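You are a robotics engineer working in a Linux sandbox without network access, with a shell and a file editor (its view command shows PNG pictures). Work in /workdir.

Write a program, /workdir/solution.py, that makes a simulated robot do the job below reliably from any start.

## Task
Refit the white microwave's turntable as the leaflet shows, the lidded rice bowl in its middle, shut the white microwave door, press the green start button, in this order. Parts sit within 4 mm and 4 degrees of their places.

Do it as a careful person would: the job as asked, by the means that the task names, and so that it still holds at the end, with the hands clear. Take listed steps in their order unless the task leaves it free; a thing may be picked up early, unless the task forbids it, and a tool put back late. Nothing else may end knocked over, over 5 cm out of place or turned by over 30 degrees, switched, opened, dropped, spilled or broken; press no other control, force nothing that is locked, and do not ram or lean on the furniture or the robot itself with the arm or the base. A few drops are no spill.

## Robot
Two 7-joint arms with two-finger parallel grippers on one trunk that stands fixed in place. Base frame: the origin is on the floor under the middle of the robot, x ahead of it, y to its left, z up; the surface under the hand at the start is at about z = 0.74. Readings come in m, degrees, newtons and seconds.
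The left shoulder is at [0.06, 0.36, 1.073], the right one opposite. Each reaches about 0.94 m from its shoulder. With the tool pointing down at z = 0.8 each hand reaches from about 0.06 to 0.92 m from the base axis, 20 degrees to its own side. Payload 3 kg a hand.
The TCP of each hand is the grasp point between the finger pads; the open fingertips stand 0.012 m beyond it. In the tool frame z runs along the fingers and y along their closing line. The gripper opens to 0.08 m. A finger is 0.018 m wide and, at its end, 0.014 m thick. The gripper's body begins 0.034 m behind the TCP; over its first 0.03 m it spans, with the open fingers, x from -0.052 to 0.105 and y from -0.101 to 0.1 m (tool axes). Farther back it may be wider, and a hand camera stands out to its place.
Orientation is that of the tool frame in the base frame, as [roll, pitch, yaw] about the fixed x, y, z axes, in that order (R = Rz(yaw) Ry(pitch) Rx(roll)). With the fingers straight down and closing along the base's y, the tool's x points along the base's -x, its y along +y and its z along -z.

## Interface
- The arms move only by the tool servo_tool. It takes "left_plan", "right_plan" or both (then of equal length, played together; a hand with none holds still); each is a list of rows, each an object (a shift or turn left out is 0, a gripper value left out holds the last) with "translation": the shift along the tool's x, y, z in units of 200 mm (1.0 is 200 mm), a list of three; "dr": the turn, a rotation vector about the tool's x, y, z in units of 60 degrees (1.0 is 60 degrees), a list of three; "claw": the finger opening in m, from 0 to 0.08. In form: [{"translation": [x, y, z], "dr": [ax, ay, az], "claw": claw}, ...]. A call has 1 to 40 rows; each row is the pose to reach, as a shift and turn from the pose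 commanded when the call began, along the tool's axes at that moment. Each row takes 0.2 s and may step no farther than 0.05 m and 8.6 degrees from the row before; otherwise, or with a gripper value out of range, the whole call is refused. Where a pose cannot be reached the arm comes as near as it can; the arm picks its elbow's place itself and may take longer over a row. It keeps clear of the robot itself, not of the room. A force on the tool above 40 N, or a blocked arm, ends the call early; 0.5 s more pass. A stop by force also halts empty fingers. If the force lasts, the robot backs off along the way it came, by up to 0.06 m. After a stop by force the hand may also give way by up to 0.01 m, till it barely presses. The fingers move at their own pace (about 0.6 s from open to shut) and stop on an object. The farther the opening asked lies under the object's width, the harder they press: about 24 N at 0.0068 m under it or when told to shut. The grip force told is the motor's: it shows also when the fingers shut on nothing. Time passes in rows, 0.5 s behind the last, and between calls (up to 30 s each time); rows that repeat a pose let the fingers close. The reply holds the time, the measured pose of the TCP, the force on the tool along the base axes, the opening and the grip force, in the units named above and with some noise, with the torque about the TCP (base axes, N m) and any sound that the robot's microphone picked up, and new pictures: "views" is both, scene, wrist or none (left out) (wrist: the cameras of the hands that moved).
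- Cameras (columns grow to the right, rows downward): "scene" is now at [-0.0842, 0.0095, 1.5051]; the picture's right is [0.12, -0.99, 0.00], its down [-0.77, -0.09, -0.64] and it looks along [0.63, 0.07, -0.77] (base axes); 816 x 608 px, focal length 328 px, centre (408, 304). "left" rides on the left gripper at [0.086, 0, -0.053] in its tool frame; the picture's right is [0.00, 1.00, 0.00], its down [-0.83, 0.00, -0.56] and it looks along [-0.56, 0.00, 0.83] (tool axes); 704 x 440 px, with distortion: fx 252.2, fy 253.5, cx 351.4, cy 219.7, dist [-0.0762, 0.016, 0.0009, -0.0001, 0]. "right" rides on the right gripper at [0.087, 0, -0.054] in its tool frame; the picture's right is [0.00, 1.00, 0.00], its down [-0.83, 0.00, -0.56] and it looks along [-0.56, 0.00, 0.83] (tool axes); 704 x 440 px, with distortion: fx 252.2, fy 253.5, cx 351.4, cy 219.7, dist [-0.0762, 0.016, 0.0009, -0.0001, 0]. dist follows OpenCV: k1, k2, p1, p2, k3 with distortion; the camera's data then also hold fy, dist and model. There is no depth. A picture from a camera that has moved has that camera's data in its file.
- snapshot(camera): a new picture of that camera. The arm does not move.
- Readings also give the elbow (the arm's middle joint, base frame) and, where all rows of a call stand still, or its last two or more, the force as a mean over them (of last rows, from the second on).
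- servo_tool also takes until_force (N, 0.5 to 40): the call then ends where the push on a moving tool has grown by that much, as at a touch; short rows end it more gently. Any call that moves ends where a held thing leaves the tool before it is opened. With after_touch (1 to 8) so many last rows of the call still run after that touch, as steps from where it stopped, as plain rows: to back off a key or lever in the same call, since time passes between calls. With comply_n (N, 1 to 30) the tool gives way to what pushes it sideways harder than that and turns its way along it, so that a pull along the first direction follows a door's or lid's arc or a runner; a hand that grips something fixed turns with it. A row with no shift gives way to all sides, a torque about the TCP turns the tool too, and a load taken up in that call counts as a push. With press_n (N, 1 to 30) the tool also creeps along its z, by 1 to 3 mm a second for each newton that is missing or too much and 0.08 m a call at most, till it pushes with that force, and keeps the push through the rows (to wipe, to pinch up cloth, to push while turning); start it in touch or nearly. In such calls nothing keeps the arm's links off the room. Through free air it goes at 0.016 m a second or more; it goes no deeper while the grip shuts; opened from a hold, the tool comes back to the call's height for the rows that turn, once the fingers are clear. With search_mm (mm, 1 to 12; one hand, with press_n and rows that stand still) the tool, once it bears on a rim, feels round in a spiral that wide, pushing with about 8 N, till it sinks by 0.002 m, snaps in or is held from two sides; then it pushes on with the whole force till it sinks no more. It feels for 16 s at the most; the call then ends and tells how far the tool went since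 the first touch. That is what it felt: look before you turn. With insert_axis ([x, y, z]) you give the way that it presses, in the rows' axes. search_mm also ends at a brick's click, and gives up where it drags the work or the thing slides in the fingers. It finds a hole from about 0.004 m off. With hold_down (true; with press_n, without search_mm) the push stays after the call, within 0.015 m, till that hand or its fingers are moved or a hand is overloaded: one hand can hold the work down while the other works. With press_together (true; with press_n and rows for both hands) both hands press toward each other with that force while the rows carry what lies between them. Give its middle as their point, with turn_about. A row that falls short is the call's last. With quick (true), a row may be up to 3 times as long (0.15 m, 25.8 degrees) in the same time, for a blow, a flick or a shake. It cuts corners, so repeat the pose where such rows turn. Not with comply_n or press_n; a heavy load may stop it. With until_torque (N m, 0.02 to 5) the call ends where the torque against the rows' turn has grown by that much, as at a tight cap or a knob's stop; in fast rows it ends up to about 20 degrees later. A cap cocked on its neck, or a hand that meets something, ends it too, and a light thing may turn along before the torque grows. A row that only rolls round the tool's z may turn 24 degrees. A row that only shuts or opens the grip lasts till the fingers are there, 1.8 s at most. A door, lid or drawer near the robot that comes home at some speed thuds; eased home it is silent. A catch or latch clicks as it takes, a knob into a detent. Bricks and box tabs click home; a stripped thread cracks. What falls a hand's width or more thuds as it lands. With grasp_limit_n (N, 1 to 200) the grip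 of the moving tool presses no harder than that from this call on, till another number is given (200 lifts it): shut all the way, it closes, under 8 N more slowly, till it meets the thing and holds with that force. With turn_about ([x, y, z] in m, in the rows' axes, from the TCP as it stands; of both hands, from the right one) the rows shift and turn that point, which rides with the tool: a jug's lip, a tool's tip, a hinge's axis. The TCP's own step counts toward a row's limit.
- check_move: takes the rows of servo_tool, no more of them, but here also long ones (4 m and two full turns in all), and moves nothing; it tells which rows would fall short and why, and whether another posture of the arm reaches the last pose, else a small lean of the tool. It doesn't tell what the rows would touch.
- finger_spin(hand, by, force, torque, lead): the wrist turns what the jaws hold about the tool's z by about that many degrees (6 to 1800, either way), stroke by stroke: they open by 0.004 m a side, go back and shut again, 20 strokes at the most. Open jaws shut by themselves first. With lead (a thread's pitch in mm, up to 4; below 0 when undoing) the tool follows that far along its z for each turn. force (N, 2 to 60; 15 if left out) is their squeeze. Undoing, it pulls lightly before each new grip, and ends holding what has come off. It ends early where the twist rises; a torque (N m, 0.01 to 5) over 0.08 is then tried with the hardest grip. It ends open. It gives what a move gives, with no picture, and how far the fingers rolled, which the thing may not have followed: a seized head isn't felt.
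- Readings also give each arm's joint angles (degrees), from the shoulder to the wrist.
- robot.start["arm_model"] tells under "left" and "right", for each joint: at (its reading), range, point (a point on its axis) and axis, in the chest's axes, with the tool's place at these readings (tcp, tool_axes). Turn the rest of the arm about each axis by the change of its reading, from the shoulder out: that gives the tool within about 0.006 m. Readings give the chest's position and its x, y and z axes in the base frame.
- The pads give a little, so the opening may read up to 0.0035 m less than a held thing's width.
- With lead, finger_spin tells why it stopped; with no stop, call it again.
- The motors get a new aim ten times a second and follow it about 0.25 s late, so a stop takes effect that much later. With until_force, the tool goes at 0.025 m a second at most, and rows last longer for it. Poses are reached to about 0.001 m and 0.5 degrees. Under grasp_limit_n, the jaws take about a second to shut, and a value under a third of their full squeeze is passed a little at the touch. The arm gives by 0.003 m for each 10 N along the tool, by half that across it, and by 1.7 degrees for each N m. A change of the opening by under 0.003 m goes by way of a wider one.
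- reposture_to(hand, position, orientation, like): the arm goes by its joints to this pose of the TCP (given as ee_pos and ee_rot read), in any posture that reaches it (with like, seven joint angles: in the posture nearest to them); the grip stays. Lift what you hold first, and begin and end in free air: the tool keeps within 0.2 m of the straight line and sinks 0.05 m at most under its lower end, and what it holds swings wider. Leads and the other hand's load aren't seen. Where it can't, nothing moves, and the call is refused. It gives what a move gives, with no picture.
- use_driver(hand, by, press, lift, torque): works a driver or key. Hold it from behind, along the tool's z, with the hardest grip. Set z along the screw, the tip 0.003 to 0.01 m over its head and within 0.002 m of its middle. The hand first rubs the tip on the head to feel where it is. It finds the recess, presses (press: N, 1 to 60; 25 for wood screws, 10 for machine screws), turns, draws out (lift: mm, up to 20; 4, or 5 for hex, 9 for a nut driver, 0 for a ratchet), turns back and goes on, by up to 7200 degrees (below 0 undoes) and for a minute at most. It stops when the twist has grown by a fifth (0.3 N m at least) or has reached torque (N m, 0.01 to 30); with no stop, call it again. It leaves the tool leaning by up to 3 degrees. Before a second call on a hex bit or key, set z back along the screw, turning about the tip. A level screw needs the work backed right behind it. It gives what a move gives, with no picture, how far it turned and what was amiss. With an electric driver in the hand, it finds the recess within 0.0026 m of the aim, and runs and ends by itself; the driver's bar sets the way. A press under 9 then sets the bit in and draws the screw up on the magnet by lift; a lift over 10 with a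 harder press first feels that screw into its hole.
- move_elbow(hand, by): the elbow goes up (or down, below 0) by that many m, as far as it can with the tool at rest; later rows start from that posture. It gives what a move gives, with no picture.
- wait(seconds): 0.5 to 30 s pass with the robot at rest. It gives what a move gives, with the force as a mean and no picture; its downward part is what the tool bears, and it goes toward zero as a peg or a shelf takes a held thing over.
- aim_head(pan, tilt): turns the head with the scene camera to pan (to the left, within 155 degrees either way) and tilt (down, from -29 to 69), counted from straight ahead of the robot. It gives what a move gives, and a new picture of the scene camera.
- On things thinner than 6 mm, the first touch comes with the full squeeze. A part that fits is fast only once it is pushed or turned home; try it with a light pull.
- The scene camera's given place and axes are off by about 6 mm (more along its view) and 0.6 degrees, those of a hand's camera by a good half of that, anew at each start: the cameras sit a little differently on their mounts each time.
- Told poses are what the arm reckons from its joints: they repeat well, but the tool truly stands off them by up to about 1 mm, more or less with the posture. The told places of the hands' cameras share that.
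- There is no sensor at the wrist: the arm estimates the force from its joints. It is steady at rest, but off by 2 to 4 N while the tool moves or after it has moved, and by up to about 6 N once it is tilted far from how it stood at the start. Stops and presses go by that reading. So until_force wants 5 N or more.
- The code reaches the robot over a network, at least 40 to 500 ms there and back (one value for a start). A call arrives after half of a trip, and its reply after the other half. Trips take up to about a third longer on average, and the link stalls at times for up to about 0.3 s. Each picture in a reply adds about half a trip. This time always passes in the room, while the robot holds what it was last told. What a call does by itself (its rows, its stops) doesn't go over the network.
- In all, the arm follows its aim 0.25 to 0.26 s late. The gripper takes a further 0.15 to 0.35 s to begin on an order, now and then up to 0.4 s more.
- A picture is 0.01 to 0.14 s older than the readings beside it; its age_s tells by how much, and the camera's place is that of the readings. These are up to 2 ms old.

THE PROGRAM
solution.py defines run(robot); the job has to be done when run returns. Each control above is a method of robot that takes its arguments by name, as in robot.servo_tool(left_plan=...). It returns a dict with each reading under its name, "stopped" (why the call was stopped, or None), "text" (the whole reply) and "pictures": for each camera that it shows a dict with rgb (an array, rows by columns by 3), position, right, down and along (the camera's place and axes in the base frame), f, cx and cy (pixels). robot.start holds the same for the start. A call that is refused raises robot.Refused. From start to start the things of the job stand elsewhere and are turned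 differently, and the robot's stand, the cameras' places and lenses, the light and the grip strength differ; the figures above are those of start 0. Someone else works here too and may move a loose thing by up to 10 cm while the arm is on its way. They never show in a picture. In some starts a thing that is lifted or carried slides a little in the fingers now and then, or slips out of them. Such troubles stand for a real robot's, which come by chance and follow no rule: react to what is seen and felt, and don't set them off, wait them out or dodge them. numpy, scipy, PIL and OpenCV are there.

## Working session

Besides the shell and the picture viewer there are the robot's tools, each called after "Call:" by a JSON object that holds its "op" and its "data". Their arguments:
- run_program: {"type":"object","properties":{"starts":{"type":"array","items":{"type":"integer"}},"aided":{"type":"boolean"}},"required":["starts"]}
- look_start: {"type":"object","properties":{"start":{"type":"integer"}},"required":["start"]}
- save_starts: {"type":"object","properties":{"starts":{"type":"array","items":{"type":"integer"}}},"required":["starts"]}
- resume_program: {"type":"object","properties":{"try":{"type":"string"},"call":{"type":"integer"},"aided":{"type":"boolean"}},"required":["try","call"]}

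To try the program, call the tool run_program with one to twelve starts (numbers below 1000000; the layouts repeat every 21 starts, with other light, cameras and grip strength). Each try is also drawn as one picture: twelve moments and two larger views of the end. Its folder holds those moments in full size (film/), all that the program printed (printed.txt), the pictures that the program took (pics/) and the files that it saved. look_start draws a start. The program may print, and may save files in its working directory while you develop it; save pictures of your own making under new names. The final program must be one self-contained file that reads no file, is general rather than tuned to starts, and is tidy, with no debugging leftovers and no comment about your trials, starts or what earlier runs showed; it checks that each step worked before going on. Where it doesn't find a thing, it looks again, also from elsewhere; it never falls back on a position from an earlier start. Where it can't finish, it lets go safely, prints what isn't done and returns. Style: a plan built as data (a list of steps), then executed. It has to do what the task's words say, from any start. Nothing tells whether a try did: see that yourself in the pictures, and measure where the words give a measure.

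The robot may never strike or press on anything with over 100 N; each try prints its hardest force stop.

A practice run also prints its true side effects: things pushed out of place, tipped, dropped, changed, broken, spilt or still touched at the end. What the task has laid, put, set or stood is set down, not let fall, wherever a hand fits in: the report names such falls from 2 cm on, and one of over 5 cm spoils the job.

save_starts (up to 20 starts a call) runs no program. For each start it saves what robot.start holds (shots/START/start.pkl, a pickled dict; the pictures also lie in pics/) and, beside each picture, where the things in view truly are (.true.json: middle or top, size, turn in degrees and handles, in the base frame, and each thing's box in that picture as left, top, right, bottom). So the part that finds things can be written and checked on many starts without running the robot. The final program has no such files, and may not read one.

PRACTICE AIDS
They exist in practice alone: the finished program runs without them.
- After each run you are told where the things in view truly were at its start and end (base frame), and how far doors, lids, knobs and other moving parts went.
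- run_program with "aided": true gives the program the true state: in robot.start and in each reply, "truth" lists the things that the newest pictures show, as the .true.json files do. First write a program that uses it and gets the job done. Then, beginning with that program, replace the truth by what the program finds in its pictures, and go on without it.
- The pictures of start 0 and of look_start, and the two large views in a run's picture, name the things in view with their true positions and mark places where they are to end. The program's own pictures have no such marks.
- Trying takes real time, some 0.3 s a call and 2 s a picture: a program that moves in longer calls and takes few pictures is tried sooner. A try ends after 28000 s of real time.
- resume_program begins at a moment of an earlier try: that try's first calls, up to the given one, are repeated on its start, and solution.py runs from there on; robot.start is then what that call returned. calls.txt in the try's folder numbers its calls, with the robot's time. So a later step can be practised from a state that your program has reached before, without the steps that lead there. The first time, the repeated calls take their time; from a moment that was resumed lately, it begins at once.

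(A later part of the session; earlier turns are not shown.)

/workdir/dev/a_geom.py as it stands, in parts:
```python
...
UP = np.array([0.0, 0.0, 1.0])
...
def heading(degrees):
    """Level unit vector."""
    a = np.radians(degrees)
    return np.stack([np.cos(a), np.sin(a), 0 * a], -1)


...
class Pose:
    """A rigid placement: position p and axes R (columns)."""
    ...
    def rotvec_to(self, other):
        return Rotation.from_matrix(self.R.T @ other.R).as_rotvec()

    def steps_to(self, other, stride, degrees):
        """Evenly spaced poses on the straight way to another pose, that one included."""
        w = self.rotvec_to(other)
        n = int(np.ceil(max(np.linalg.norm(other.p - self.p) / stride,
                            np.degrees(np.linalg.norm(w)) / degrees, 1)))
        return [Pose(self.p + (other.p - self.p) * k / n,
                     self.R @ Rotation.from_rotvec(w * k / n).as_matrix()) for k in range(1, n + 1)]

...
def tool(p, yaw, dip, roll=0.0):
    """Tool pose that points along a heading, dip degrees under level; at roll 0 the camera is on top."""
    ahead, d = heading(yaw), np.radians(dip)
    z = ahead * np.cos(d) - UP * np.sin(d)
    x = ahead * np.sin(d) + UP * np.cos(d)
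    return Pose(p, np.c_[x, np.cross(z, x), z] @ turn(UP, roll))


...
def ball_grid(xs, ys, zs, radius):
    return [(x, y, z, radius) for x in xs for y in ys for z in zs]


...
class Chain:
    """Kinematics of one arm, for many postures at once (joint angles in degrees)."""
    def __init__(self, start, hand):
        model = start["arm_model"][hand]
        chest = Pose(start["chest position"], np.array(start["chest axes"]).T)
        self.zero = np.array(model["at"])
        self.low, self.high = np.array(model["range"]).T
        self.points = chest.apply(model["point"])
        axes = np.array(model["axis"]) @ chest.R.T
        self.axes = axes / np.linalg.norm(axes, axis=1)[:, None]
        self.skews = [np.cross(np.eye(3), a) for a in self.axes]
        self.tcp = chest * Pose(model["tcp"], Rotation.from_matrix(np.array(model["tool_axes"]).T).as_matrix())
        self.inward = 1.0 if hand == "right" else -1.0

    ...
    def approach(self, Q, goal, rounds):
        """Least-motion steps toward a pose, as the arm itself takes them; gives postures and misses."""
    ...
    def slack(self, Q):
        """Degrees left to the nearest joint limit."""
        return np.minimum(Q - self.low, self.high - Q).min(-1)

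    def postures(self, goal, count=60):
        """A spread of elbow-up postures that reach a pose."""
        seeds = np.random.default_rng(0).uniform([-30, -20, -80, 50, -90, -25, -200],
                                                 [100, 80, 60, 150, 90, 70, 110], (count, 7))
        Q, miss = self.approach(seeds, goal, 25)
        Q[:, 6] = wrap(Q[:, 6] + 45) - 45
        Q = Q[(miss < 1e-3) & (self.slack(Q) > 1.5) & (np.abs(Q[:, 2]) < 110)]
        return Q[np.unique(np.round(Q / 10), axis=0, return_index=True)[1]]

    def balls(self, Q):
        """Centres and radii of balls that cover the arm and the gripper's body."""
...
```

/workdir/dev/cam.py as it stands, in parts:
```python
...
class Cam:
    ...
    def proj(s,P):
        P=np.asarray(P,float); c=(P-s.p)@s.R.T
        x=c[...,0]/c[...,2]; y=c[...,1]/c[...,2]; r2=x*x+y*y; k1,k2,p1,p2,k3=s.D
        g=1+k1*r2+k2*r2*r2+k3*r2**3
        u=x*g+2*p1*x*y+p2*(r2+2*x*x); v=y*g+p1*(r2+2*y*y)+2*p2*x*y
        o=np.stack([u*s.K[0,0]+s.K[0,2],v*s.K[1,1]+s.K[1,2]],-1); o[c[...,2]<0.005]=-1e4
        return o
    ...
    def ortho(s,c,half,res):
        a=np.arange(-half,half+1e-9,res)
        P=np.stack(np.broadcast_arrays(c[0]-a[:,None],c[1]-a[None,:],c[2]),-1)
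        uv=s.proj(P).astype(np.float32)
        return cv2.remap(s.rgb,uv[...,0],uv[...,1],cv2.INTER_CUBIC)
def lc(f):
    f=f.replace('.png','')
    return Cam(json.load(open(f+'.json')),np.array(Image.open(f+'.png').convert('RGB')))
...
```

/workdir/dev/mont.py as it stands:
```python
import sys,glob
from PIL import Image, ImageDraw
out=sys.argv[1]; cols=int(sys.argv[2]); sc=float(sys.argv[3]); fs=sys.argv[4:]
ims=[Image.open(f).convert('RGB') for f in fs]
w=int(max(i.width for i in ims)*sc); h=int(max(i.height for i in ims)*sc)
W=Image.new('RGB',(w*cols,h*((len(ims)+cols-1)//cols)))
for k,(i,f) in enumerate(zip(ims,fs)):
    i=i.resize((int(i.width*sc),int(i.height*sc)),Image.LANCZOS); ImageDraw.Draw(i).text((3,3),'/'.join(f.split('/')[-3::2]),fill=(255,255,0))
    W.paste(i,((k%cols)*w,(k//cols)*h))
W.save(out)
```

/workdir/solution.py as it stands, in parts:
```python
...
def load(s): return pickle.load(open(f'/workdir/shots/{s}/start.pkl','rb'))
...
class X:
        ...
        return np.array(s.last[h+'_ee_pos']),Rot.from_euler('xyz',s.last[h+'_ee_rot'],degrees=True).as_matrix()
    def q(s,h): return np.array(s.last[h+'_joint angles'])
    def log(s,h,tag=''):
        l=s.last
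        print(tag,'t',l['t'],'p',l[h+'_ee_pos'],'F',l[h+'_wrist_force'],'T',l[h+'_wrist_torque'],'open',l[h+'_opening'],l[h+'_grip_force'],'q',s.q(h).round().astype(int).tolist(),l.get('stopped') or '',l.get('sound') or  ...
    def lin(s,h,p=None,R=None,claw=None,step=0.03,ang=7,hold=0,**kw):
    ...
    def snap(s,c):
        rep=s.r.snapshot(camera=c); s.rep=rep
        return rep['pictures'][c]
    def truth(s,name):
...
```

```bash
cd /workdir/dev && cat > x2.py <<'EOF'
np.set_printoptions(precision=4,suppress=True,linewidth=200)
BOXES=np.array([
 [(-.131,-.28,.76),(.16,.168,.782)],[(-.131,-.28,1.0),(.16,.168,1.02)],[(-.131,.151,.76),(.16,.168,1.02)],
 [(-.131,-.28,.76),(.16,-.151,1.02)],[(-.163,-.28,.76),(0,-.169,1.02)],[(.135,-.28,.76),(.16,.168,1.02)],
 [(-.183,-.247,.866),(0,-.199,.914)],
 [(-.498,.136,.76),(-.161,.168,1.02)],[(-.48,.136,.79),(-.452,.213,.99)],[(-.11,-.3,1.02),(.15,.17,1.29)],
 [(-.42,-.8,0),(.5,-.595,3)],[(-.4,.23,0),(.5,2,.93)],[(-.385,-.33,0),(.5,.23,.74)],[(-.275,-.6,0),(.5,0,.74)]])
def clear(C,r,shaft,cyl,boxes=BOXES):
    L=C-np.r_[shaft[:2],0]
    d=np.maximum(boxes[:,0]-L[...,None,:],L[...,None,:]-boxes[:,1])
    g=(np.linalg.norm(np.maximum(d,0),axis=-1)+np.minimum(d.max(-1),0)).min(-1)
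    for c,rad,top in cyl:
        a=np.linalg.norm(C[...,:2]-np.array(c)[:2],axis=-1)-rad; b=C[...,2]-top
        g=np.minimum(g,np.hypot(np.maximum(a,0),np.maximum(b,0))+np.minimum(np.maximum(a,b),0))
    return (g-r).min(-1)
def plan(ch,way,shaft,cyl,near=None):
    Q=ch.postures(way[-1])
    if not len(Q): return -1,None,None
    Qe=Q; sc=np.minimum(clear(*ch.balls(Q),shaft,cyl),0.002*(ch.slack(Q)+1))
    for a,b in zip(way[:0:-1],way[-2::-1]):
        for p in a.steps_to(b,.025,6):
            Q,m=ch.approach(Q,p,2); sc=np.minimum(sc,np.minimum(clear(*ch.balls(Q),shaft,cyl),0.002*(ch.slack(Q)+1)))-(m>0.01)
    k=np.argmax(sc if near is None else np.minimum(sc,.02)-1e-5*np.abs(Q-near).sum(1))
    return sc[k],Q[k],Qe[k]
class X:
    def __init__(s,robot,st=None):
        import pickle
        s.r=robot; s.last=dict(robot.start); st=robot.start if 'arm_model' in robot.start else st
        s.ch={h:Chain(st,h) for h in ('left','right')} if st else None
    def up(s,rep):
        s.last.update(rep); s.rep=rep; return rep
    def pose(s,h):
        return Pose(s.last[h+'_ee_pos'],Rotation.from_euler('xyz',s.last[h+'_ee_rot'],degrees=True).as_matrix())
    def q(s,h): return np.array(s.last[h+'_joint angles'])
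    def log(s,h,tag=''):
        l=s.last
        print(tag,'t',l['t'],'p',l[h+'_ee_pos'],'F',l[h+'_wrist_force'],'T',l[h+'_wrist_torque'],'open',l[h+'_opening'],l[h+'_grip_force'],'q',s.q(h).round().astype(int).tolist(),l.get('stopped') or '',[x for x in l['text'].split('\n') if 'sound' in x or 'heard' in x] or '')
    def lin(s,h,*goals,claw=None,step=0.03,ang=7,hold=0,**kw):
        a=s.pose(h); pts=[]
        for g in goals: pts+=(pts[-1] if pts else a).steps_to(g,step,ang)
        pts+=[pts[-1]]*hold
        while pts:
            part,pts=pts[:40],pts[40:]
            rows=[dict(translation=(a.R.T@(p.p-a.p)/0.2).tolist(),dr=(np.degrees(a.rotvec_to(p))/60).tolist()) for p in part]
            if claw is not None:
                for r in rows: r['claw']=claw
            rep=s.up(s.r.servo_tool(**{h+'_plan':rows},**kw)); a=part[-1]
            if rep['stopped']: break
        return rep
    def grip(s,h,c,**kw):
        return s.up(s.r.servo_tool(**{h+'_plan':[dict(claw=c)]*2},**kw))
    def post(s,h,q):
        P=s.ch[h].pose(q)
        return s.up(s.r.reposture_to(hand=h,position=P.p.tolist(),orientation=Rotation.from_matrix(P.R).as_euler('xyz',degrees=True).tolist(),like=[float(a) for a in q]))
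    def stage(s,h,way):
        sc,q,qe=plan(s.ch[h],way,s.shaft,s.cyl,s.q(h))
        print('plan',round(sc,4),None if q is None else (q.round(),qe.round()))
        if sc<0.002: return False
        Q=np.linspace(s.q(h),q,20); print('  transit',clear(*s.ch[h].balls(Q),s.shaft,s.cyl).min())
        s.post(h,q); s.log(h,'  staged'); return True
    def snap(s,c):
        s.rep=s.r.snapshot(camera=c); return s.rep['pictures'][c]
    def truth(s,name):
        for t in s.rep.get('truth',[]):
            if name in t['name']: return {k:v for k,v in t.items() if k not in('size','box','name')}
EOF
cat > mk.sh <<'EOF'
#!/bin/bash
cd /workdir/dev; cat a_geom.py x2.py "$@" > ../solution.py
EOF
cat > e2.py <<'EOF'
SH=np.array([0.731,0.16,0.782]); PL=np.array([0.638,-0.291,0.784]); BO=np.array([0.442,0.026,0.767]); LI=np.array([0.544,-0.112,0.758]); CP=np.array([0.533,0.124,0.746])
CYL=[(PL,.123,.795),(BO,.061,.795),(LI,.064,.776)]
def camat(c,yaw,dip,roll):
    T=tool((0,0,0),yaw,dip,roll); return Pose(np.array(c)-T.R@[.087,0,-.054],T.R)
JOBS=[
 ('right',[tool((.45,.05,.98),20,50),tool((.6,.12,.85),20,42),tool((.72,.157,.83),20,42),tool((.745,.165,.802),20,42)],[2,3]),
 ('right',[tool((.45,-.2,1.05),0,70),tool((.5,-.29,.9),0,60),tool((.63,-.29,.83),0,56),tool((.65,-.29,.805),0,56)],[2,3]),
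 ('right',[tool((.45,-.15,1.05),0,70,180),camat((.43,-.29,.9),0,55,180),camat((.47,-.29,.795),0,50,180)],[2]),
 ('left',[tool((.35,.05,1.12),-45,70,180),camat((.40,-.15,.9),-35,34,180),camat((.44,-.2,.782),-30,34,180)],[2]),
 ('left',[tool((.35,.05,1.12),-45,70,180),camat((.33,.13,.9),-50,50,180),camat((.335,.125,.79),-50,46,180)],[2]),
 ('left',[tool((.35,.05,1.12),-45,70,180),camat((.38,-.08,.9),-30,34,180),camat((.39,-.09,.775),-20,34,180)],[2]),
]
def run(robot):
    x=X(robot); x.shaft=SH; x.cyl=CYL
    x.lin('left',Pose((0.35,0.45,1.2),x.pose('left').R))
    x.lin('right',Pose((0.42,-0.1,1.1),x.pose('right').R))
    for k,(h,way,snaps) in enumerate(JOBS):
        if k==3: x.lin('right',tool((.4,-.36,1.15),0,90,180),tool((.25,-.6,1.15),-45,90,180)); x.log('right')
        if not x.stage(h,way): continue
        for i in range(1,len(way)):
            x.lin(h,way[i]); x.log(h)
            if i in snaps: x.snap(h)
        x.lin(h,*way[-2::-1]); x.log(h,'back')
if __name__=='__main__':
    import pickle; st=pickle.load(open('/workdir/shots/1/start.pkl','rb'))
    for h,way,_ in JOBS: print(plan(Chain(st,h),way,SH,CYL),way[-1].p)
    ch=Chain(st,'right')
    print(clear(*ch.balls(np.array([[79, 72, -59, 88, -49, -17, -74],[78, 71, -56, 86, -50, -16, -74],[72, 59, -46, 89, -41, -4, 88],[88, 73, -65, 98, -45, -22, -72]],float)),SH,CYL))
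EOF
./mk.sh e2.py; time python3 ../solution.py
```

```text
(np.float64(-0.0067017932416687555), array([ 129.7789,   26.9243,  -74.7896,  142.3612,   33.1585,   -1.1545, -169.2989]), array([  58.303 ,   76.6209,  -31.2919,   63.4175,   20.9299,    2.3625, -159.0987])) [0.745 0.165 0.802]
(np.float64(-0.01772935037250582), array([ 46.7036,  -2.8703, -16.9203, 123.3856, 164.3456, -42.8647,  39.619 ]), array([ 36.6249,  38.4771, -22.0533, 112.6149, 133.759 ,   1.3157,  69.3878])) [ 0.65  -0.29   0.805]
(np.float64(-0.02097158958000732), array([  70.9996,    2.0729,  -35.8649,  118.2689,  165.383 ,  -44.4858, -135.6378]), array([  61.1739,   35.2518,  -44.6228,  130.3348,  159.5853,   14.5735, -128.3084])) [ 0.5714 -0.29    0.8096]
(np.float64(-1.026867256629705), array([ 158.3735,   14.4718, -121.7284,  116.7735, -161.276 ,  -52.0397, -196.1401]), array([  84.0062,   61.2331,  -43.5482,   80.5104, -118.7221,   -0.8419, -195.2394])) [ 0.5209 -0.2467  0.8239]
(np.float64(-0.984214867666645), array([ 127.8196,  -21.3299,  -63.9245,  118.0975,  149.1822,  -55.156 , -148.4422]), array([  92.7295,   23.2757,  -44.4485,  145.2706,  157.1074,   29.3461, -147.98  ])) [0.3993 0.0483 0.8116]
(np.float64(-0.035892550436351346), array([ 159.1246,   14.1544, -122.1938,  116.7304, -161.7916,  -51.9463, -195.6446]), array([  97.0648,   49.8048,  -48.4559,  109.4047, -132.1333,    9.8377, -176.0628])) [ 0.4778 -0.122   0.8169]
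[-0.0091  0.0053 -0.0086  0.0143]
real	0m1.066s
user	0m0.946s
sys	0m0.137s
```

```bash
cd /workdir/dev && python3 - <<'EOF'
s=open('a_geom.py').read()
s=s.replace('''[-30, -20, -80, 50, -90, -25, -200],
                                                 [100, 80, 60, 150, 90, 70, 110]''','''[-60, -20, -100, 50, -160, -25, -200],
                                                 [120, 90, 100, 150, 160, 70, 110]''').replace('count=60','count=120').replace('< 110)','< 125)')
open('a_geom.py','w').write(s)
s=open('x2.py').read()
s=s.replace('''        Q=np.linspace(s.q(h),q,20); print('  transit',clear(*s.ch[h].balls(Q),s.shaft,s.cyl).min())
        s.post(h,q); s.log(h,'  staged'); return True''','''        for v in route(s.ch[h],s.q(h),q,s.shaft,s.cyl): s.post(h,v); print('   off',(s.q(h)-v).round())
        s.log(h,'  staged'); return True''')
s=s.replace('class X:','''def route(ch,a,b,shaft,cyl):
    f=lambda u,v: clear(*ch.balls(np.linspace(u,v,int(np.abs(u-v).max()/4)+2)),shaft,cyl).min()
    need=min(.03,f(a,a)-.002,f(b,b)-.002)
    rng=np.random.default_rng(1)
    vias=[(a+b)/2]+[np.clip((a+b)/2+rng.normal(size=7)*s,ch.low+5,ch.high-5) for s in np.linspace(5,50,300)]
    for v in vias:
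        if f(v,v)>need and f(a,v)>need and f(v,b)>need:
            out=[]
            for u,w in ((a,v),(v,b)): out+=list(np.linspace(u,w,int(np.abs(u-w).max()/60)+2)[1:])
            return out
class X:''')
s=s.replace("def clear(C,r,shaft,cyl,boxes=BOXES):","def clear(C,r,shaft,cyl,boxes=BOXES):")
open('x2.py','w').write(s)
EOF
cat > e2.py <<'EOF'
HAND_BALLS=np.vstack([HAND_BALLS,ball_grid((0,),(-.047,.047),(0.002,-.02),.011)])
SH=np.array([0.731,0.16,0.782]); PL=np.array([0.638,-0.291,0.784]); BO=np.array([0.442,0.026,0.767]); LI=np.array([0.544,-0.112,0.758]); CP=np.array([0.533,0.124,0.746])
CYL=[(PL,.123,.795),(BO,.061,.795),(LI,.064,.776)]
def camat(c,yaw,dip,roll):
    T=tool((0,0,0),yaw,dip,roll); return Pose(np.array(c)-T.R@[.087,0,-.054],T.R)
def up(P): return [P+UP*.05,P]
JOBS=[
 ('right',[tool((.55,.10,.86),20,42),tool((.6,.12,.85),20,42),tool((.72,.157,.83),20,42),tool((.745,.165,.802),20,42)],[2,3]),
 ('right',[tool((.63,-.29,.9),0,64),tool((.63,-.29,.84),0,64),tool((.64,-.29,.81),0,64)],[1,2]),
 ('right',up(camat((.47,-.29,.81),0,55,180)),[1]),
 ('left',up(camat((.44,-.2,.782),-30,34,180)),[1]),
 ('left',up(camat((.39,-.09,.775),-20,34,180)),[1]),
 ('left',up(camat((.335,.125,.79),-50,46,180)),[1]),
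]
def run(robot):
    x=X(robot); x.shaft=SH; x.cyl=CYL
    x.lin('left',Pose((0.35,0.45,1.2),x.pose('left').R))
    x.lin('right',Pose((0.42,-0.1,1.1),x.pose('right').R))
    for k,(h,way,snaps) in enumerate(JOBS):
        if k==3:
            for v in route(x.ch['right'],x.q('right'),np.array([5,-70,0,150,0,100,0.]),SH,CYL): x.post('right',v)
        if not x.stage(h,way): continue
        for i in range(1,len(way)):
            x.lin(h,way[i]); x.log(h)
            if i in snaps: x.snap(h)
        x.lin(h,*way[-2::-1]); x.log(h,'back')
if __name__=='__main__':
    import pickle; st=pickle.load(open('/workdir/shots/1/start.pkl','rb'))
    for h,way,_ in JOBS: print(*[np.round(a,3 if np.ndim(a)==0 else 0) for a in plan(Chain(st,h),way,SH,CYL)],way[-1].p)
EOF
./mk.sh e2.py; time python3 ../solution.py
```

```text
-0.006 [  62.   42.   -7.  113.   60.  -28. -206.] [  66.   84.  -45.   59.   57.    9. -180.] [0.745 0.165 0.802]
0.002 [  19.   15.  -13.  139.   -6.    0. -166.] [  16.   31.  -10.  134.   -6.  -10. -165.] [ 0.64 -0.29  0.81]
0.008 [  50.   23.  -34.  128.  149.    0. -127.] [  51.   31.  -35.  127.  153.    7. -127.] [ 0.5722 -0.29    0.8157]
0.017 [ 96.  62. -53. 103. -12. -16.  66.] [ 95.  70. -52. 100.  -9. -18.  68.] [ 0.5209 -0.2467  0.8239]
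0.01 [ 106.   53.  -60.  108. -142.    1. -162.] [ 103.   57.  -55.  106. -141.    4. -160.] [ 0.4778 -0.122   0.8169]
0.004 [  78.   10.  -32.  145.  159.   19. -159.] [  77.   19.  -31.  144.  161.   27. -158.] [0.3993 0.0483 0.8116]
real	0m1.163s
user	0m1.055s
sys	0m0.118s
```

```bash
cd /workdir/dev && cat > t6.py <<'EOF'
exec(open('a_geom.py').read()); exec(open('x2.py').read())
import pickle; st=pickle.load(open('/workdir/shots/1/start.pkl','rb'))
for sh in [(.731,.16),(.781,.11),(.681,.11),(.781,-.04)]:
  SH=np.r_[sh,.782]; CYL=[(SH+[-.289,-.134,0],.061,.795),(SH+[-.2,-.28,0],.064,.776)]
  for h,roll in (('right',0),('left',0)):
    ch=Chain(st,h); print(sh,h,roll)
    for dip in (25,30,35,40,45):
      row=[]
      for yaw in (-10,0,10,20,30):
        T=tool(SH-0.012*heading(yaw)+UP*.013,yaw,dip,roll)
        sc,q,qe=plan(ch,[T+[-.17,0,.03],T+UP*.02,T],SH,CYL)
        row.append('%4d(%4d)'%(max(sc,-.099)*1000,qe[4] if qe is not None else 0))
      print('  ',dip,*row)
EOF
time python3 t6.py
```

```text
(0.731, 0.16) right 0
   25   10( -89)   10( -66)   -5( -24)  -28(  37)   -4( 155)
   30   14( -58)   11( -43)   -5( -33)  -14(  41)    8( 138)
   35   17( -33)   13( -36)    9(  65)    3(  37)    7( 117)
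   40   17(  25)   19(  31)   17(  63)   11(  53)    2(  23)
   45   -1(  46)    0(  54)   -1(  64)   -7(  75)  -15(  50)
(0.731, 0.16) left 0
   25  -99(   0)  -16(-150)    7( -10)   10( -31)    5( -13)
   30  -61(-161)    1( 156)    6( -16)   14( -29)    8( -18)
   35   -3( 153)  -15( 149)    7(   4)   16( -26)   11( -22)
   40   -3( 144)  -10(  -6)   12(   0)   11(   6)    2(  11)
   45  -16(  -9)    0( -10)   -1(  -3)   -7(  58)  -15(  69)
(0.781, 0.11) right 0
   25   10( -61)   10( -75)   -5( -27)  -27(  30)  -10( 157)
   30   14( -75)   13(-127)   -4(-148)  -15(  31)    8( 140)
   35   17( -41)   16(  36)   10(  43)    3(  26)   11( 121)
   40   17(  27)   19(  43)   17(  65)   11(  48)    2(  15)
   45   -1(  51)    0(  57)   -1(  70)   -7(  54)  -15(  25)
(0.781, 0.11) left 0
   25  -32(-161)   -3( 157)   10( -17)   10( -15)    5( -45)
   30    2( 155)    5( 145)   14( -12)   14( -20)    8( -16)
   35  -10( 146)    0(  -1)   18(   5)   18( -25)   11( -19)
   40  -10(  -5)    7(  -5)   17(   5)   11(   7)    2(  11)
   45   -1(   5)    0(   7)   -1(  91)   -7(  65)  -15(  54)
(0.681, 0.11) right 0
   25   10( -64)   10( -39)    5( 153)    0( 158)  -99(   0)
   30   14(  24)   13( -32)    1(  69)   10( 149)   -1( 157)
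   35   17(  39)   18(  39)   15(  95)   13( 133)    9( 144)
   40   17(  38)   19(  68)   17(  78)   11(  26)    2( 131)
   45   -1(  50)    0(  61)   -1(  73)   -7(  24)  -15( 115)
(0.681, 0.11) left 0
   25  -31(-159)  -16(-142)   10( -15)   10( -19)    5( -49)
   30  -38(-158)   -5( 160)   14(  13)   14( -23)    8( -20)
   35  -24( 157)   -1( 147)   18(  -2)   14(  12)   11(  -8)
   40  -29( 146)    1(  -2)   17(   3)   11(   8)    2(  25)
   45  -13(   0)    0(  -6)   -1(   0)   -7(  75)  -15(  61)
(0.781, -0.04) right 0
   25   10(-133)   10(-149)   -7(-162)  -99(   0)  -99(   0)
   30   14(-148)   13(-148)    2( 149)    4( 156)    0( 159)
   35   17(-148)   15(  24)    2( 134)   -6( 144)    2( 150)
   40   17(  32)   19(  16)    6(  -3)   -5( 132)    1( 143)
   45   -1(  37)    0(  48)   -1(  11)   -7(  10)  -15( 136)
(0.781, -0.04) left 0
   25  -10(  40)   -2(  13)   10(   4)   10( -66)    5( -72)
   30   -4(  26)    5(  29)   14(   0)   14( -55)    8( -66)
   35    2(  38)   18(  35)   18(   8)   18(  11)    5( -54)
   40   10(  46)   15(  37)   17(  31)   11(  24)    2( -35)
   45   -1(  62)    0(  67)   -1(  57)   -7(  49)  -15(  41)
real	0m12.772s
user	0m11.900s
sys	0m1.056s
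```

```bash
cd /workdir/dev && python3 - <<'EOF'
s=open('e2.py').read()
s=s.replace("[tool((.55,.10,.86),20,42),tool((.6,.12,.85),20,42),tool((.72,.157,.83),20,42),tool((.745,.165,.802),20,42)]","[tool((.56,.16,.84),0,38),tool((.6,.16,.83),0,38),tool((.70,.16,.82),0,38),tool((.735,.16,.80),0,38)]")
s=s.replace("tool((.64,-.29,.81),0,64)]","tool((.64,-.29,.812),0,64)]")
open('e2.py','w').write(s)
EOF
./mk.sh e2.py; python3 ../solution.py | head -2
```

```text
0.006 [ 94.  59. -52. 104. -34.   9. -78.] [ 61.  75. -37.  63. -28.  16. -95.] [0.735 0.16  0.8  ]
0.004 [  31.   17.  -21.  138.   17.    1. -185.] [  16.   30.   -5.  133.   19.   -9. -187.] [ 0.64  -0.29   0.812]
```

Call:
{"op": "run_program", "data": {"starts": [1]}}

```text
start 1: the program crashed; ended at 18 s after 11 calls; force stops 0; side effects: none; picture: runs/005_start1/film.png
truly, at the start (base frame, m): roller ring middle [0.495, 0.232, 0.747], turned -84.0 degrees; small glass turntable middle [0.638, -0.291, 0.784], turned -93.0 degrees; bowl of lemon rice middle [0.442, 0.026, 0.767], turned -90.0 degrees; splatter lid middle [0.544, -0.112, 0.758], turned -93.0 degrees; drive coupler middle [0.533, 0.124, 0.746], turned -86.0 degrees; white microwave door middle [0.402, 0.315, 0.89], turned to 90.0 degrees (shut 0.0, open 90.0); green start button middle [0.566, -0.085, 0.812], slid to -0.0 (shut 0.0, open 0.003); turntable leaflet middle [0.766, 0.098, 1.153], turned -93.0 degrees; white microwave time dial middle [0.559, -0.063, 0.89], turned to 0.0 degrees (shut 0.0, open 300.0); red stop button middle [0.566, -0.041, 0.812], slid to -0.0 (shut 0.0, open 0.003); drying stand middle [0.638, -0.291, 0.76], turned -93.0 degrees
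truly, at the end (base frame, m): roller ring middle [0.495, 0.232, 0.747], turned -84.0 degrees; small glass turntable middle [0.638, -0.291, 0.784], turned -93.0 degrees; bowl of lemon rice middle [0.442, 0.026, 0.767], turned -90.0 degrees; splatter lid middle [0.544, -0.112, 0.758], turned -93.0 degrees; drive coupler middle [0.533, 0.124, 0.746], turned -86.0 degrees; white microwave door middle [0.402, 0.315, 0.89], turned to 90.0 degrees (shut 0.0, open 90.0); green start button middle [0.566, -0.085, 0.812], slid to -0.0 (shut 0.0, open 0.003); turntable drive shaft middle [0.731, 0.16, 0.787], turned to 0.0 degrees (shut 0.0, open 90.0); red stop button middle [0.566, -0.041, 0.812], slid to -0.0 (shut 0.0, open 0.003); white microwave time dial middle [0.559, -0.063, 0.89], turned to 0.0 degrees (shut 0.0, open 300.0); turntable leaflet middle [0.766, 0.098, 1.153], turned -93.0 degrees
truly, parts that move: white microwave door turns from 0 (shut) to 90 (open) degrees: 90 at the start, 90 to 90 on the way, 90 at the end; green start button slides from 0 (shut) to 3 (open) mm: -0 at the start, -0 to -0 on the way, -0 at the end; white microwave time dial turns from 0 (shut) to 300 (open) degrees: 0 at the start, 0 to 0 on the way, 0 at the end; red stop button slides from 0 (shut) to 3 (open) mm: -0 at the start, -0 to -0 on the way, -0 at the end; turntable drive shaft turns from 0 (shut) to 90 (open) degrees: 0 at the start, 0 to 0 on the way, 0 at the end
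plan 0.0057 (array([ 84.,  51., -41., 101., -59.,  16., -63.]), array([ 55.,  72., -27.,  61., -46.,  20., -87.]))
   off [-2.  0.  2. -0. -0.  0.  0.]
   off [ 1.  0. -1. -0.  0.  0. -0.]
   off [-1. -1.  2. -0. -2.  1.  0.]
  staged t 10.8 p [0.5598, 0.1599, 0.8399] F [-1.1, -1.9, 2.5] T [0.15, 0.03, -0.06] open 0.0799 0.1 q [82, 50, -39, 100, -61, 17, -62]  
 t 12.0 p [0.5998, 0.1608, 0.8305] F [-1.1, 0.2, 0.8] T [0.0, -0.08, -0.1] open 0.0799 0.0 q [77, 54, -38, 94, -59, 16, -64]  
 t 13.6 p [0.7006, 0.1585, 0.82] F [-1.7, 0.4, 3.5] T [-0.04, 0.09, -0.22] open 0.0799 0.1 q [60, 64, -28, 74, -52, 19, -80]  
 t 15.2 p [0.7352, 0.1599, 0.7996] F [-2.2, -2.6, 1.9] T [0.07, -0.14, 0.01] open 0.0799 0.0 q [53, 71, -24, 61, -48, 21, -86]  
back t 18.0 p [0.5599, 0.1594, 0.8392] F [-2.0, -0.2, 1.6] T [0.11, -0.01, -0.11] open 0.0799 0.0 q [83, 50, -40, 101, -62, 17, -60]  
plan 0.0042 (array([   6.,   15.,   -3.,  137.,  -28.,    2., -148.]), array([  16.,   31.,  -14.,  132.,  -30.,   -9., -144.]))
Traceback (most recent call last):
  File "solution.py", line 259, in run
    if not x.stage(h,way): continue
           ~~~~~~~^^^^^^^
  File "solution.py", line 231, in stage
    for v in route(s.ch[h],s.q(h),q,s.shaft,s.cyl): s.post(h,v); print('   off',(s.q(h)-v).round())
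             ~~~~~^^^^^^^^^^^^^^^^^^^^^^^^^^^^^^^^
TypeError: 'NoneType' object is not iterable
```

```bash
cd /workdir/dev && python3 - <<'EOF'
s=open('x2.py').read()
i=s.index('def route'); j=s.index('class X:')
s=s[:i]+'''def route(ch,a,b,shaft,cyl):
    W=np.array([1,1,.8,.8,.5,.4,.25])
    gap=lambda Q: clear(*ch.balls(Q),shaft,cyl)
    ends=np.array([a,b]); g0=gap(ends)-.003
    def free(u,v):
        Q=np.linspace(u,v,int(np.linalg.norm((u-v)*W)/2.5)+2)[1:]
        need=np.minimum(.03,(g0+.0006*np.linalg.norm((Q[:,None]-ends)*W,axis=2)).min(1))
        ok=gap(Q)>need
        return Q if ok.all() else Q[:np.argmin(ok)], ok.all()
    rng=np.random.default_rng(1)
    trees=[[[a]],[[b]]]; way=[a,b] if free(a,b)[1] else None
    for k in range(600):
        if way: break
        aim=np.clip(a+(b-a)*rng.random()+[0,-20,0,0,0,15,0]+rng.normal(size=7)*min(15+k/5,50),ch.low+4,ch.high-4)
        tips=[]
        for t in (trees[k%2],trees[1-k%2]):
            br=min(t,key=lambda w:np.linalg.norm((w[-1]-aim)*W)); Q,whole=free(br[-1],aim)
            if not len(Q): break
            aim=Q[-1]; t.append(br+[aim])
        else:
            if whole: way=trees[0][-1]+trees[1][-1][-2::-1]
    print('   rrt',k)
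    if not way: return None
    dense=[a]+[q for u,v in zip(way,way[1:]) for q in np.linspace(u,v,5)[1:]]
    out=[]; i=0
    while i<len(dense)-1:
        j=next(j for j in range(len(dense)-1,i,-1) if j==i+1 or free(dense[i],dense[j])[1])
        out+=list(np.linspace(dense[i],dense[j],int(np.abs((dense[i]-dense[j])*W).max()/45)+2)[1:]); i=j
    return out
'''+s[j:]
open('x2.py','w').write(s)
EOF
./mk.sh e2.py
```

```text
(no output)
```

Call:
{"op": "run_program", "data": {"starts": [1], "aided": true}}

```text
start 1: the program crashed; ended at 50 s after 31 calls; force stops 0; side effects: none; picture: runs/006_start1/film.png
truly, at the start (base frame, m): roller ring middle [0.495, 0.232, 0.747], turned -84.0 degrees; small glass turntable middle [0.638, -0.291, 0.784], turned -93.0 degrees; bowl of lemon rice middle [0.442, 0.026, 0.767], turned -90.0 degrees; splatter lid middle [0.544, -0.112, 0.758], turned -93.0 degrees; drive coupler middle [0.533, 0.124, 0.746], turned -86.0 degrees; white microwave door middle [0.402, 0.315, 0.89], turned to 90.0 degrees (shut 0.0, open 90.0); green start button middle [0.566, -0.085, 0.812], slid to -0.0 (shut 0.0, open 0.003); turntable leaflet middle [0.766, 0.098, 1.153], turned -93.0 degrees; white microwave time dial middle [0.559, -0.063, 0.89], turned to 0.0 degrees (shut 0.0, open 300.0); red stop button middle [0.566, -0.041, 0.812], slid to -0.0 (shut 0.0, open 0.003); drying stand middle [0.638, -0.291, 0.76], turned -93.0 degrees
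truly, at the end (base frame, m): roller ring middle [0.495, 0.232, 0.747], turned -84.0 degrees; small glass turntable middle [0.638, -0.291, 0.784], turned -93.0 degrees; bowl of lemon rice middle [0.442, 0.026, 0.767], turned -90.0 degrees; splatter lid middle [0.544, -0.112, 0.758], turned -93.0 degrees; drive coupler middle [0.533, 0.124, 0.746], turned -86.0 degrees; white microwave door middle [0.402, 0.315, 0.89], turned to 90.0 degrees (shut 0.0, open 90.0); green start button middle [0.566, -0.085, 0.812], slid to -0.0 (shut 0.0, open 0.003); white microwave time dial middle [0.559, -0.063, 0.89], turned to 0.0 degrees (shut 0.0, open 300.0); red stop button middle [0.566, -0.041, 0.812], slid to -0.0 (shut 0.0, open 0.003); drying stand middle [0.638, -0.291, 0.76], turned -93.0 degrees; turntable leaflet middle [0.766, 0.098, 1.153], turned -93.0 degrees
truly, parts that move: white microwave door turns from 0 (shut) to 90 (open) degrees: 90 at the start, 90 to 90 on the way, 90 at the end; green start button slides from 0 (shut) to 3 (open) mm: -0 at the start, -0 to -0 on the way, -0 at the end; white microwave time dial turns from 0 (shut) to 300 (open) degrees: 0 at the start, 0 to 0 on the way, 0 at the end; red stop button slides from 0 (shut) to 3 (open) mm: -0 at the start, -0 to -0 on the way, -0 at the end; turntable drive shaft turns from 0 (shut) to 90 (open) degrees: 0 at the start, 0 to 0 on the way, 0 at the end
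-0.]
   off [ 1.  0. -1. -0.  1.  0. -0.]
   off [-22.   0.  26.  -1. -17.   2.  10.]
   off [-2. -0.  2.  0. -1. -0.  1.]
   off [-3.  0.  2. -1. -5.  0.  4.]
   off [-1.  0.  1. -0. -4. -0.  3.]
  staged t 31.7 p [0.6298, -0.29, 0.8998] F [1.3, -0.3, 1.0] T [0.16, 0.24, 0.04] open 0.0799 0.0 q [5, 15, -2, 137, -32, 2, -145]  
 t 32.8 p [0.6299, -0.2901, 0.8409] F [-1.0, -2.6, 2.1] T [0.27, 0.09, 0.07] open 0.0799 0.0 q [14, 25, -13, 134, -37, -6, -138]  
 t 34.3 p [0.6399, -0.2894, 0.8112] F [0.1, -0.2, 2.0] T [0.04, 0.11, -0.02] open 0.0799 0.0 q [16, 31, -15, 131, -37, -9, -137]  
back t 36.4 p [0.6298, -0.2904, 0.9002] F [0.0, -1.5, 0.8] T [-0.03, -0.05, -0.11] open 0.0799 0.0 q [4, 15, -1, 137, -31, 2, -146]  
plan 0.008 (array([  50.,   23.,  -34.,  128.,  149.,    0., -127.]), array([  51.,   31.,  -35.,  127.,  153.,    7., -127.]))
   rrt 5
   off [-3. -0.  3.  0. -4. -1.  3.]
   off [-3. -0.  3. -0.  0. -1. -0.]
   off [ 4.  1. -3.  1. -5.  1.  7.]
  staged t 43.5 p [0.5719, -0.2902, 0.8656] F [0.3, 0.7, 1.7] T [-0.03, 0.03, -0.2] open 0.0799 0.0 q [54, 24, -37, 129, 144, 2, -120]  
 t 44.6 p [0.5727, -0.2895, 0.8154] F [-1.5, 0.0, 3.4] T [0.08, 0.11, 0.02] open 0.0799 0.0 q [56, 33, -39, 128, 148, 8, -120]  
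back t 46.1 p [0.5719, -0.2905, 0.8667] F [-0.3, -1.1, 2.7] T [0.13, 0.11, -0.13] open 0.0799 0.1 q [56, 24, -39, 130, 142, 2, -118]  
   rrt 26
Traceback (most recent call last):
  File "solution.py", line 277, in run
    for v in route(x.ch['right'],x.q('right'),np.array([5,-70,0,150,0,100,0.]),SH,CYL): x.post('right',v)
                                                                                        ~~~~~~^^^^^^^^^^^
  File "solution.py", line 245, in post
    return s.up(s.r.reposture_to(hand=h,position=P.p.tolist(),orientation=Rotation.from_matrix(P.R).as_euler('xyz',degrees=True).tolist(),like=[float(a) for a in q]))
                ~~~~~~~~~~~~~~~~^^^^^^^^^^^^^^^^^^^^^^^^^^^^^^^^^^^^^^^^^^^^^^^^^^^^^^^^^^^^^^^^^^^^^^^^^^^^^^^^^^^^^^^^^^^^^^^^^^^^^^^^^^^^^^^^^^^^^^^^^^^^^^^^^^^^^
Refused: it found no way there; nothing moved
```

```bash
cd /workdir; python3 dev/mont.py pics/m.png 2 1.1 $(ls runs/006_start1/pics/*_right.png | tail -n 4); cd dev; cat > t2.py <<'EOF'
from cam import *
import glob
fs=sorted(glob.glob('/workdir/runs/006_start1/pics/*_right.png'))[1:]; print(fs)
o=[lc(fs[0]).ortho((.731,.16,.792),.01,.00004)[:500,:500],lc(fs[1]).ortho((.731,.16,.792),.01,.00004)[:500,:500],lc(fs[3]).ortho((.638,-.291,.777),.04,.00016)[:500,:500]]
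Image.fromarray(np.hstack(o)).save('../pics/m2.png')
EOF
python3 t2.py
```

```text
['/workdir/runs/006_start1/pics/011_right.png', '/workdir/runs/006_start1/pics/014_right.png', '/workdir/runs/006_start1/pics/025_right.png', '/workdir/runs/006_start1/pics/028_right.png', '/workdir/runs/006_start1/pics/035_right.png']
```

View /workdir/pics/m.png

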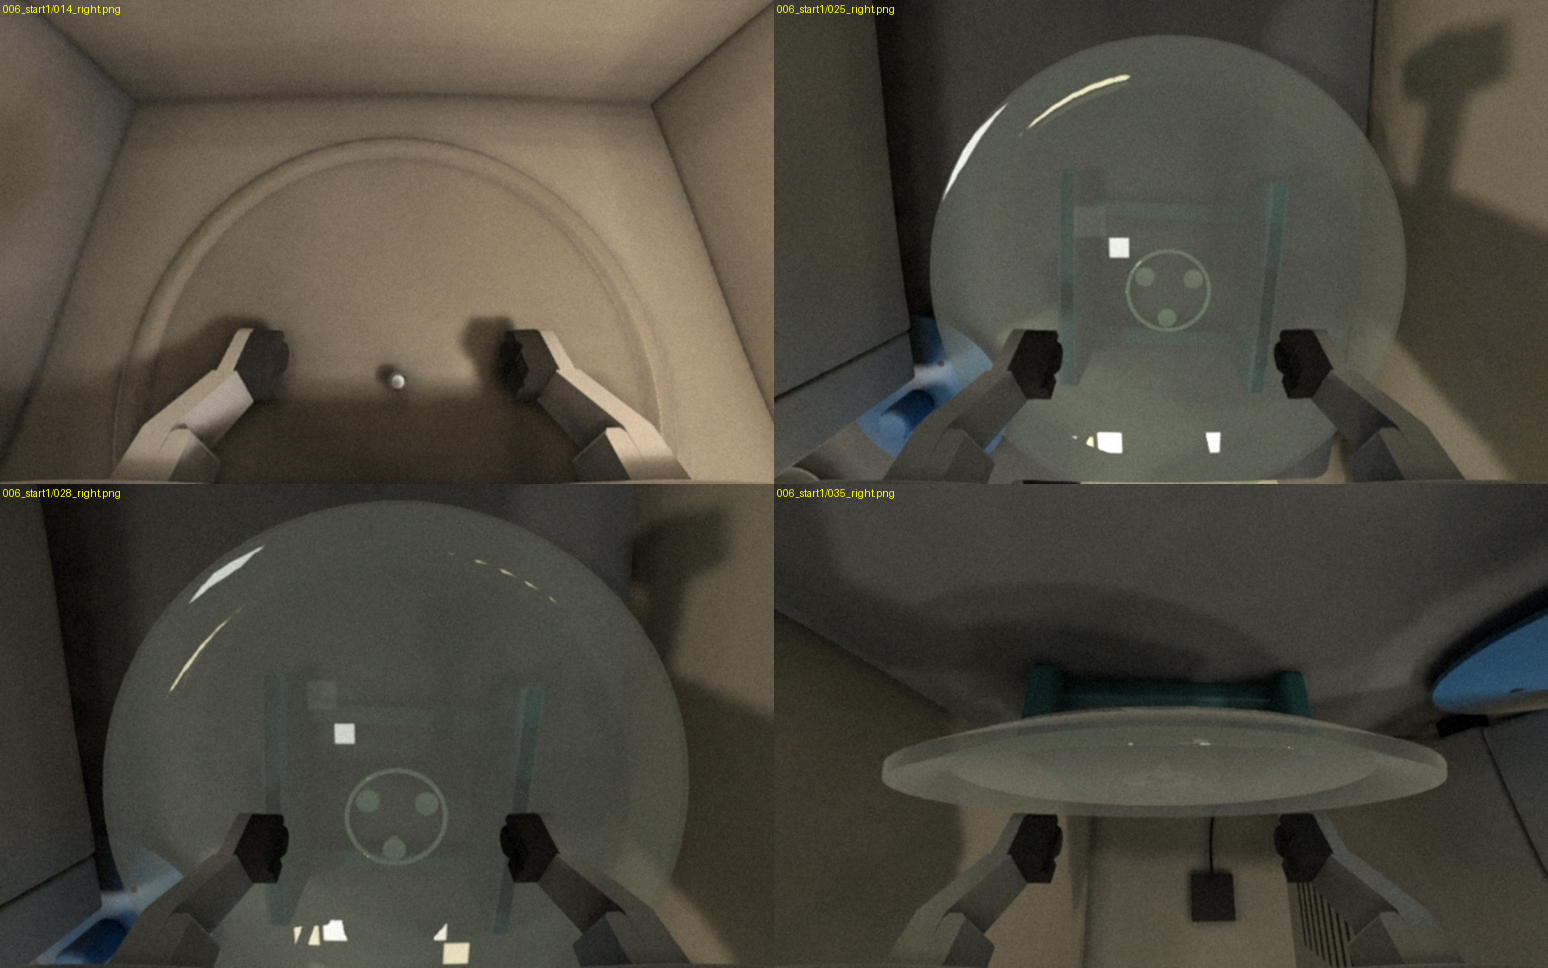

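View /workdir/pics/m2.png

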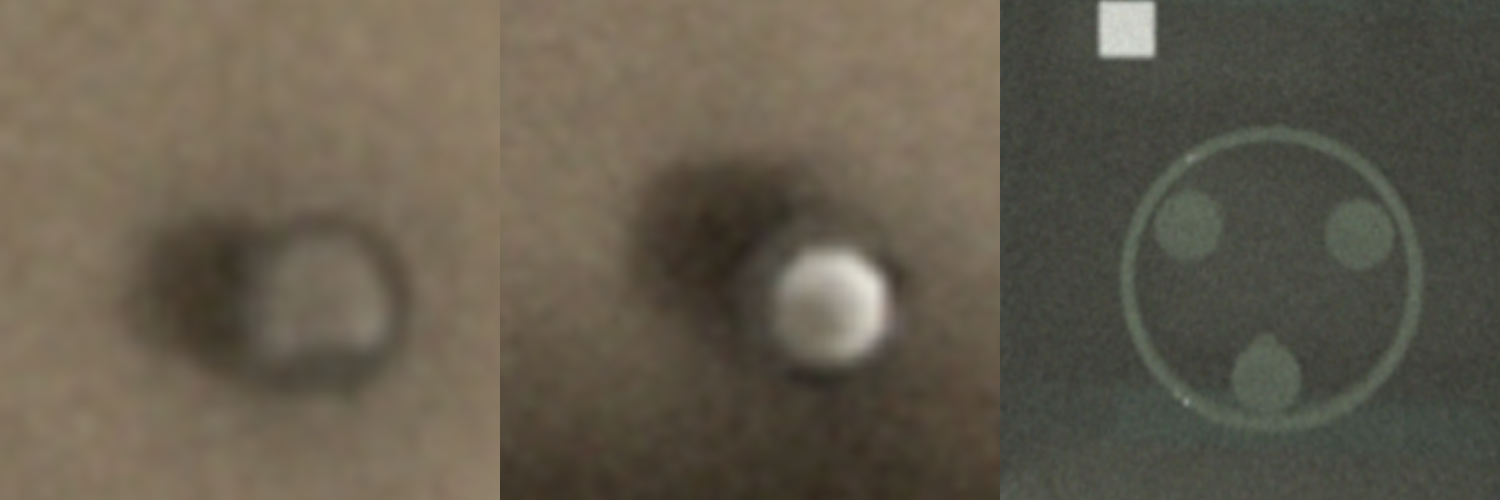

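```bash
cd /workdir/dev && cat > t2.py <<'EOF'
from cam import *
c=lc('/workdir/runs/006_start1/pics/035_right')
# section through the plate's middle, x = const
ys=np.arange(.13,.06,-.0001); zs=np.arange(.805,.765,-.0001); o=[]
for sg in (1,-1):
    P=np.stack(np.broadcast_arrays(.638-ys[None]*.68,-.291+sg*ys[None]*.733,zs[:,None]),-1); uv=c.proj(P).astype(np.float32)
    im=cv2.remap(c.rgb,uv[...,0],uv[...,1],cv2.INTER_CUBIC); im=np.clip(im*2.2,0,255).astype(np.uint8); im[::50,::5]=255; im[::5,::100]=255; o.append(im)
Image.fromarray(np.hstack(o)).save('../pics/m2.png')
EOF
python3 t2.py
cat > e3.py <<'EOF'
SH=np.array([0.731,0.16,0.782]); PL=np.array([0.579,-0.311,0.784]); BO=np.array([0.442,0.026,0.767]); LI=np.array([0.508,-0.122,0.758])
CYL=[(PL,.123,.795),(BO,.061,.795),(LI,.064,.776)]
def G(dip,roll=-90,r=.114,z=.788): return tool([PL[0]-r,PL[1],z],0,dip,roll)
def run(robot):
    x=X(robot); x.shaft=SH; x.cyl=CYL; h='right'
    x.lin('left',Pose((0.35,0.45,1.2),x.pose('left').R))
    x.lin('right',Pose((0.42,-0.2,1.1),x.pose('right').R))
    g=G(30); pre=g+g.R[:,2]*-.03
    way=[pre+UP*.06,pre,g]
    x.stage(h,way); x.lin(h,pre,claw=.025); x.log(h); x.snap(h)
    x.lin(h,g,until_force=8); x.log(h); x.up(robot.wait(seconds=.5)); x.log(h)
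    x.grip(h,0); x.log(h,'shut'); x.snap(h); print(x.truth('glass'))
    for dz in (.005,.01,.02,.04,.06):
        x.lin(h,g+UP*dz,step=.004,hold=3); x.log(h); x.snap(h); print(x.truth('glass'))
    x.up(robot.wait(seconds=5)); x.log(h); x.snap('scene'); print(x.truth('glass'))
if __name__=='__main__':
    import pickle; st=pickle.load(open('/workdir/shots/1/start.pkl','rb'))
    for h in ('right','left'):
      for roll in (90,-90):
       for dip in (20,30,45):
        g=G(dip,roll); pre=g+g.R[:,2]*-.03; way=[pre+UP*.06,pre,g]
        print(h,roll,dip,g.R[:,0],*[np.round(a,3 if np.ndim(a)==0 else 0) for a in plan(Chain(st,h),way,SH,CYL) if a is not None])
EOF
./mk.sh e3.py; python3 ../solution.py
```

```text
right 90 20 [ 0. -1.  0.] 0.0 [ 132.   86.  -56.  163. -165.   33. -173.] [ 124.   95.  -48.  153. -156.   34. -175.]
right 90 30 [ 0. -1.  0.] -1
right 90 45 [ 0. -1.  0.] 0.005 [ 123.   71.  -74.  165.  146.   40. -160.] [ 112.   79.  -60.  156.  161.   43. -163.]
right -90 20 [0. 1. 0.] 0.014 [ 116.   53.  -69.  167. -158.   46.  -37.] [ 100.   62.  -53.  157. -152.   52.  -35.]
right -90 30 [0. 1. 0.] -1
right -90 45 [0. 1. 0.] 0.011 [128.  85. -69. 167. 146.  49.  34.] [120.  90. -57. 157. 160.  48.  31.]
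left 90 20 [ 0. -1.  0.] 0.005 [ -66.  -80.  116.   85.  -14.   32. -166.] [ -73.  -89.  118.   76.  -13.   32. -162.]
left 90 30 [ 0. -1.  0.] 0.005 [  71.   51.   -3.   81.  -77.   55. -147.] [  70.   62.   -4.   72.  -78.   52. -145.]
left 90 45 [ 0. -1.  0.] 0.005 [  92.   55.  -34.   84.  -27.   35. -176.] [  87.   66.  -33.   76.  -26.   32. -173.]
left -90 20 [0. 1. 0.] 0.024 [ 82.  55. -15.  80. -77.  56.  40.] [ 79.  66. -15.  71. -78.  54.  41.]
left -90 30 [0. 1. 0.] 0.023 [101.  62. -45.  84. -37.  35.  19.] [ 95.  72. -43.  76. -35.  33.  22.]
left -90 45 [0. 1. 0.] 0.023 [ 92.  55. -35.  84. -26.  35.   3.] [ 88.  66. -34.  76. -24.  32.   6.]
```

View /workdir/pics/m2.png

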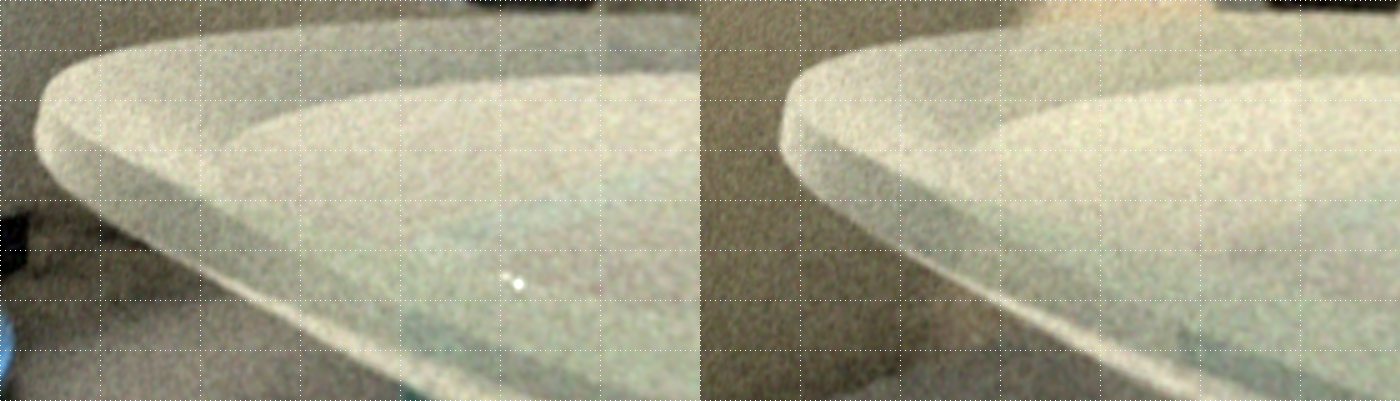

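```bash
cd /workdir/dev && python3 - <<'EOF'
s=open('e3.py').read()
s=s.replace("h='right'\n","h='left'\n",1).replace("""    x.lin('left',Pose((0.35,0.45,1.2),x.pose('left').R))
    x.lin('right',Pose((0.42,-0.2,1.1),x.pose('right').R))
""","""    x.lin('left',Pose((0.4,0.2,1.15),x.pose('left').R))
    x.lin('right',tool((0.35,-0.33,1.3),0,90,180)); x.log('right')
""")
open('e3.py','w').write(s)
EOF
./mk.sh e3.py
```

```text
(no output)
```

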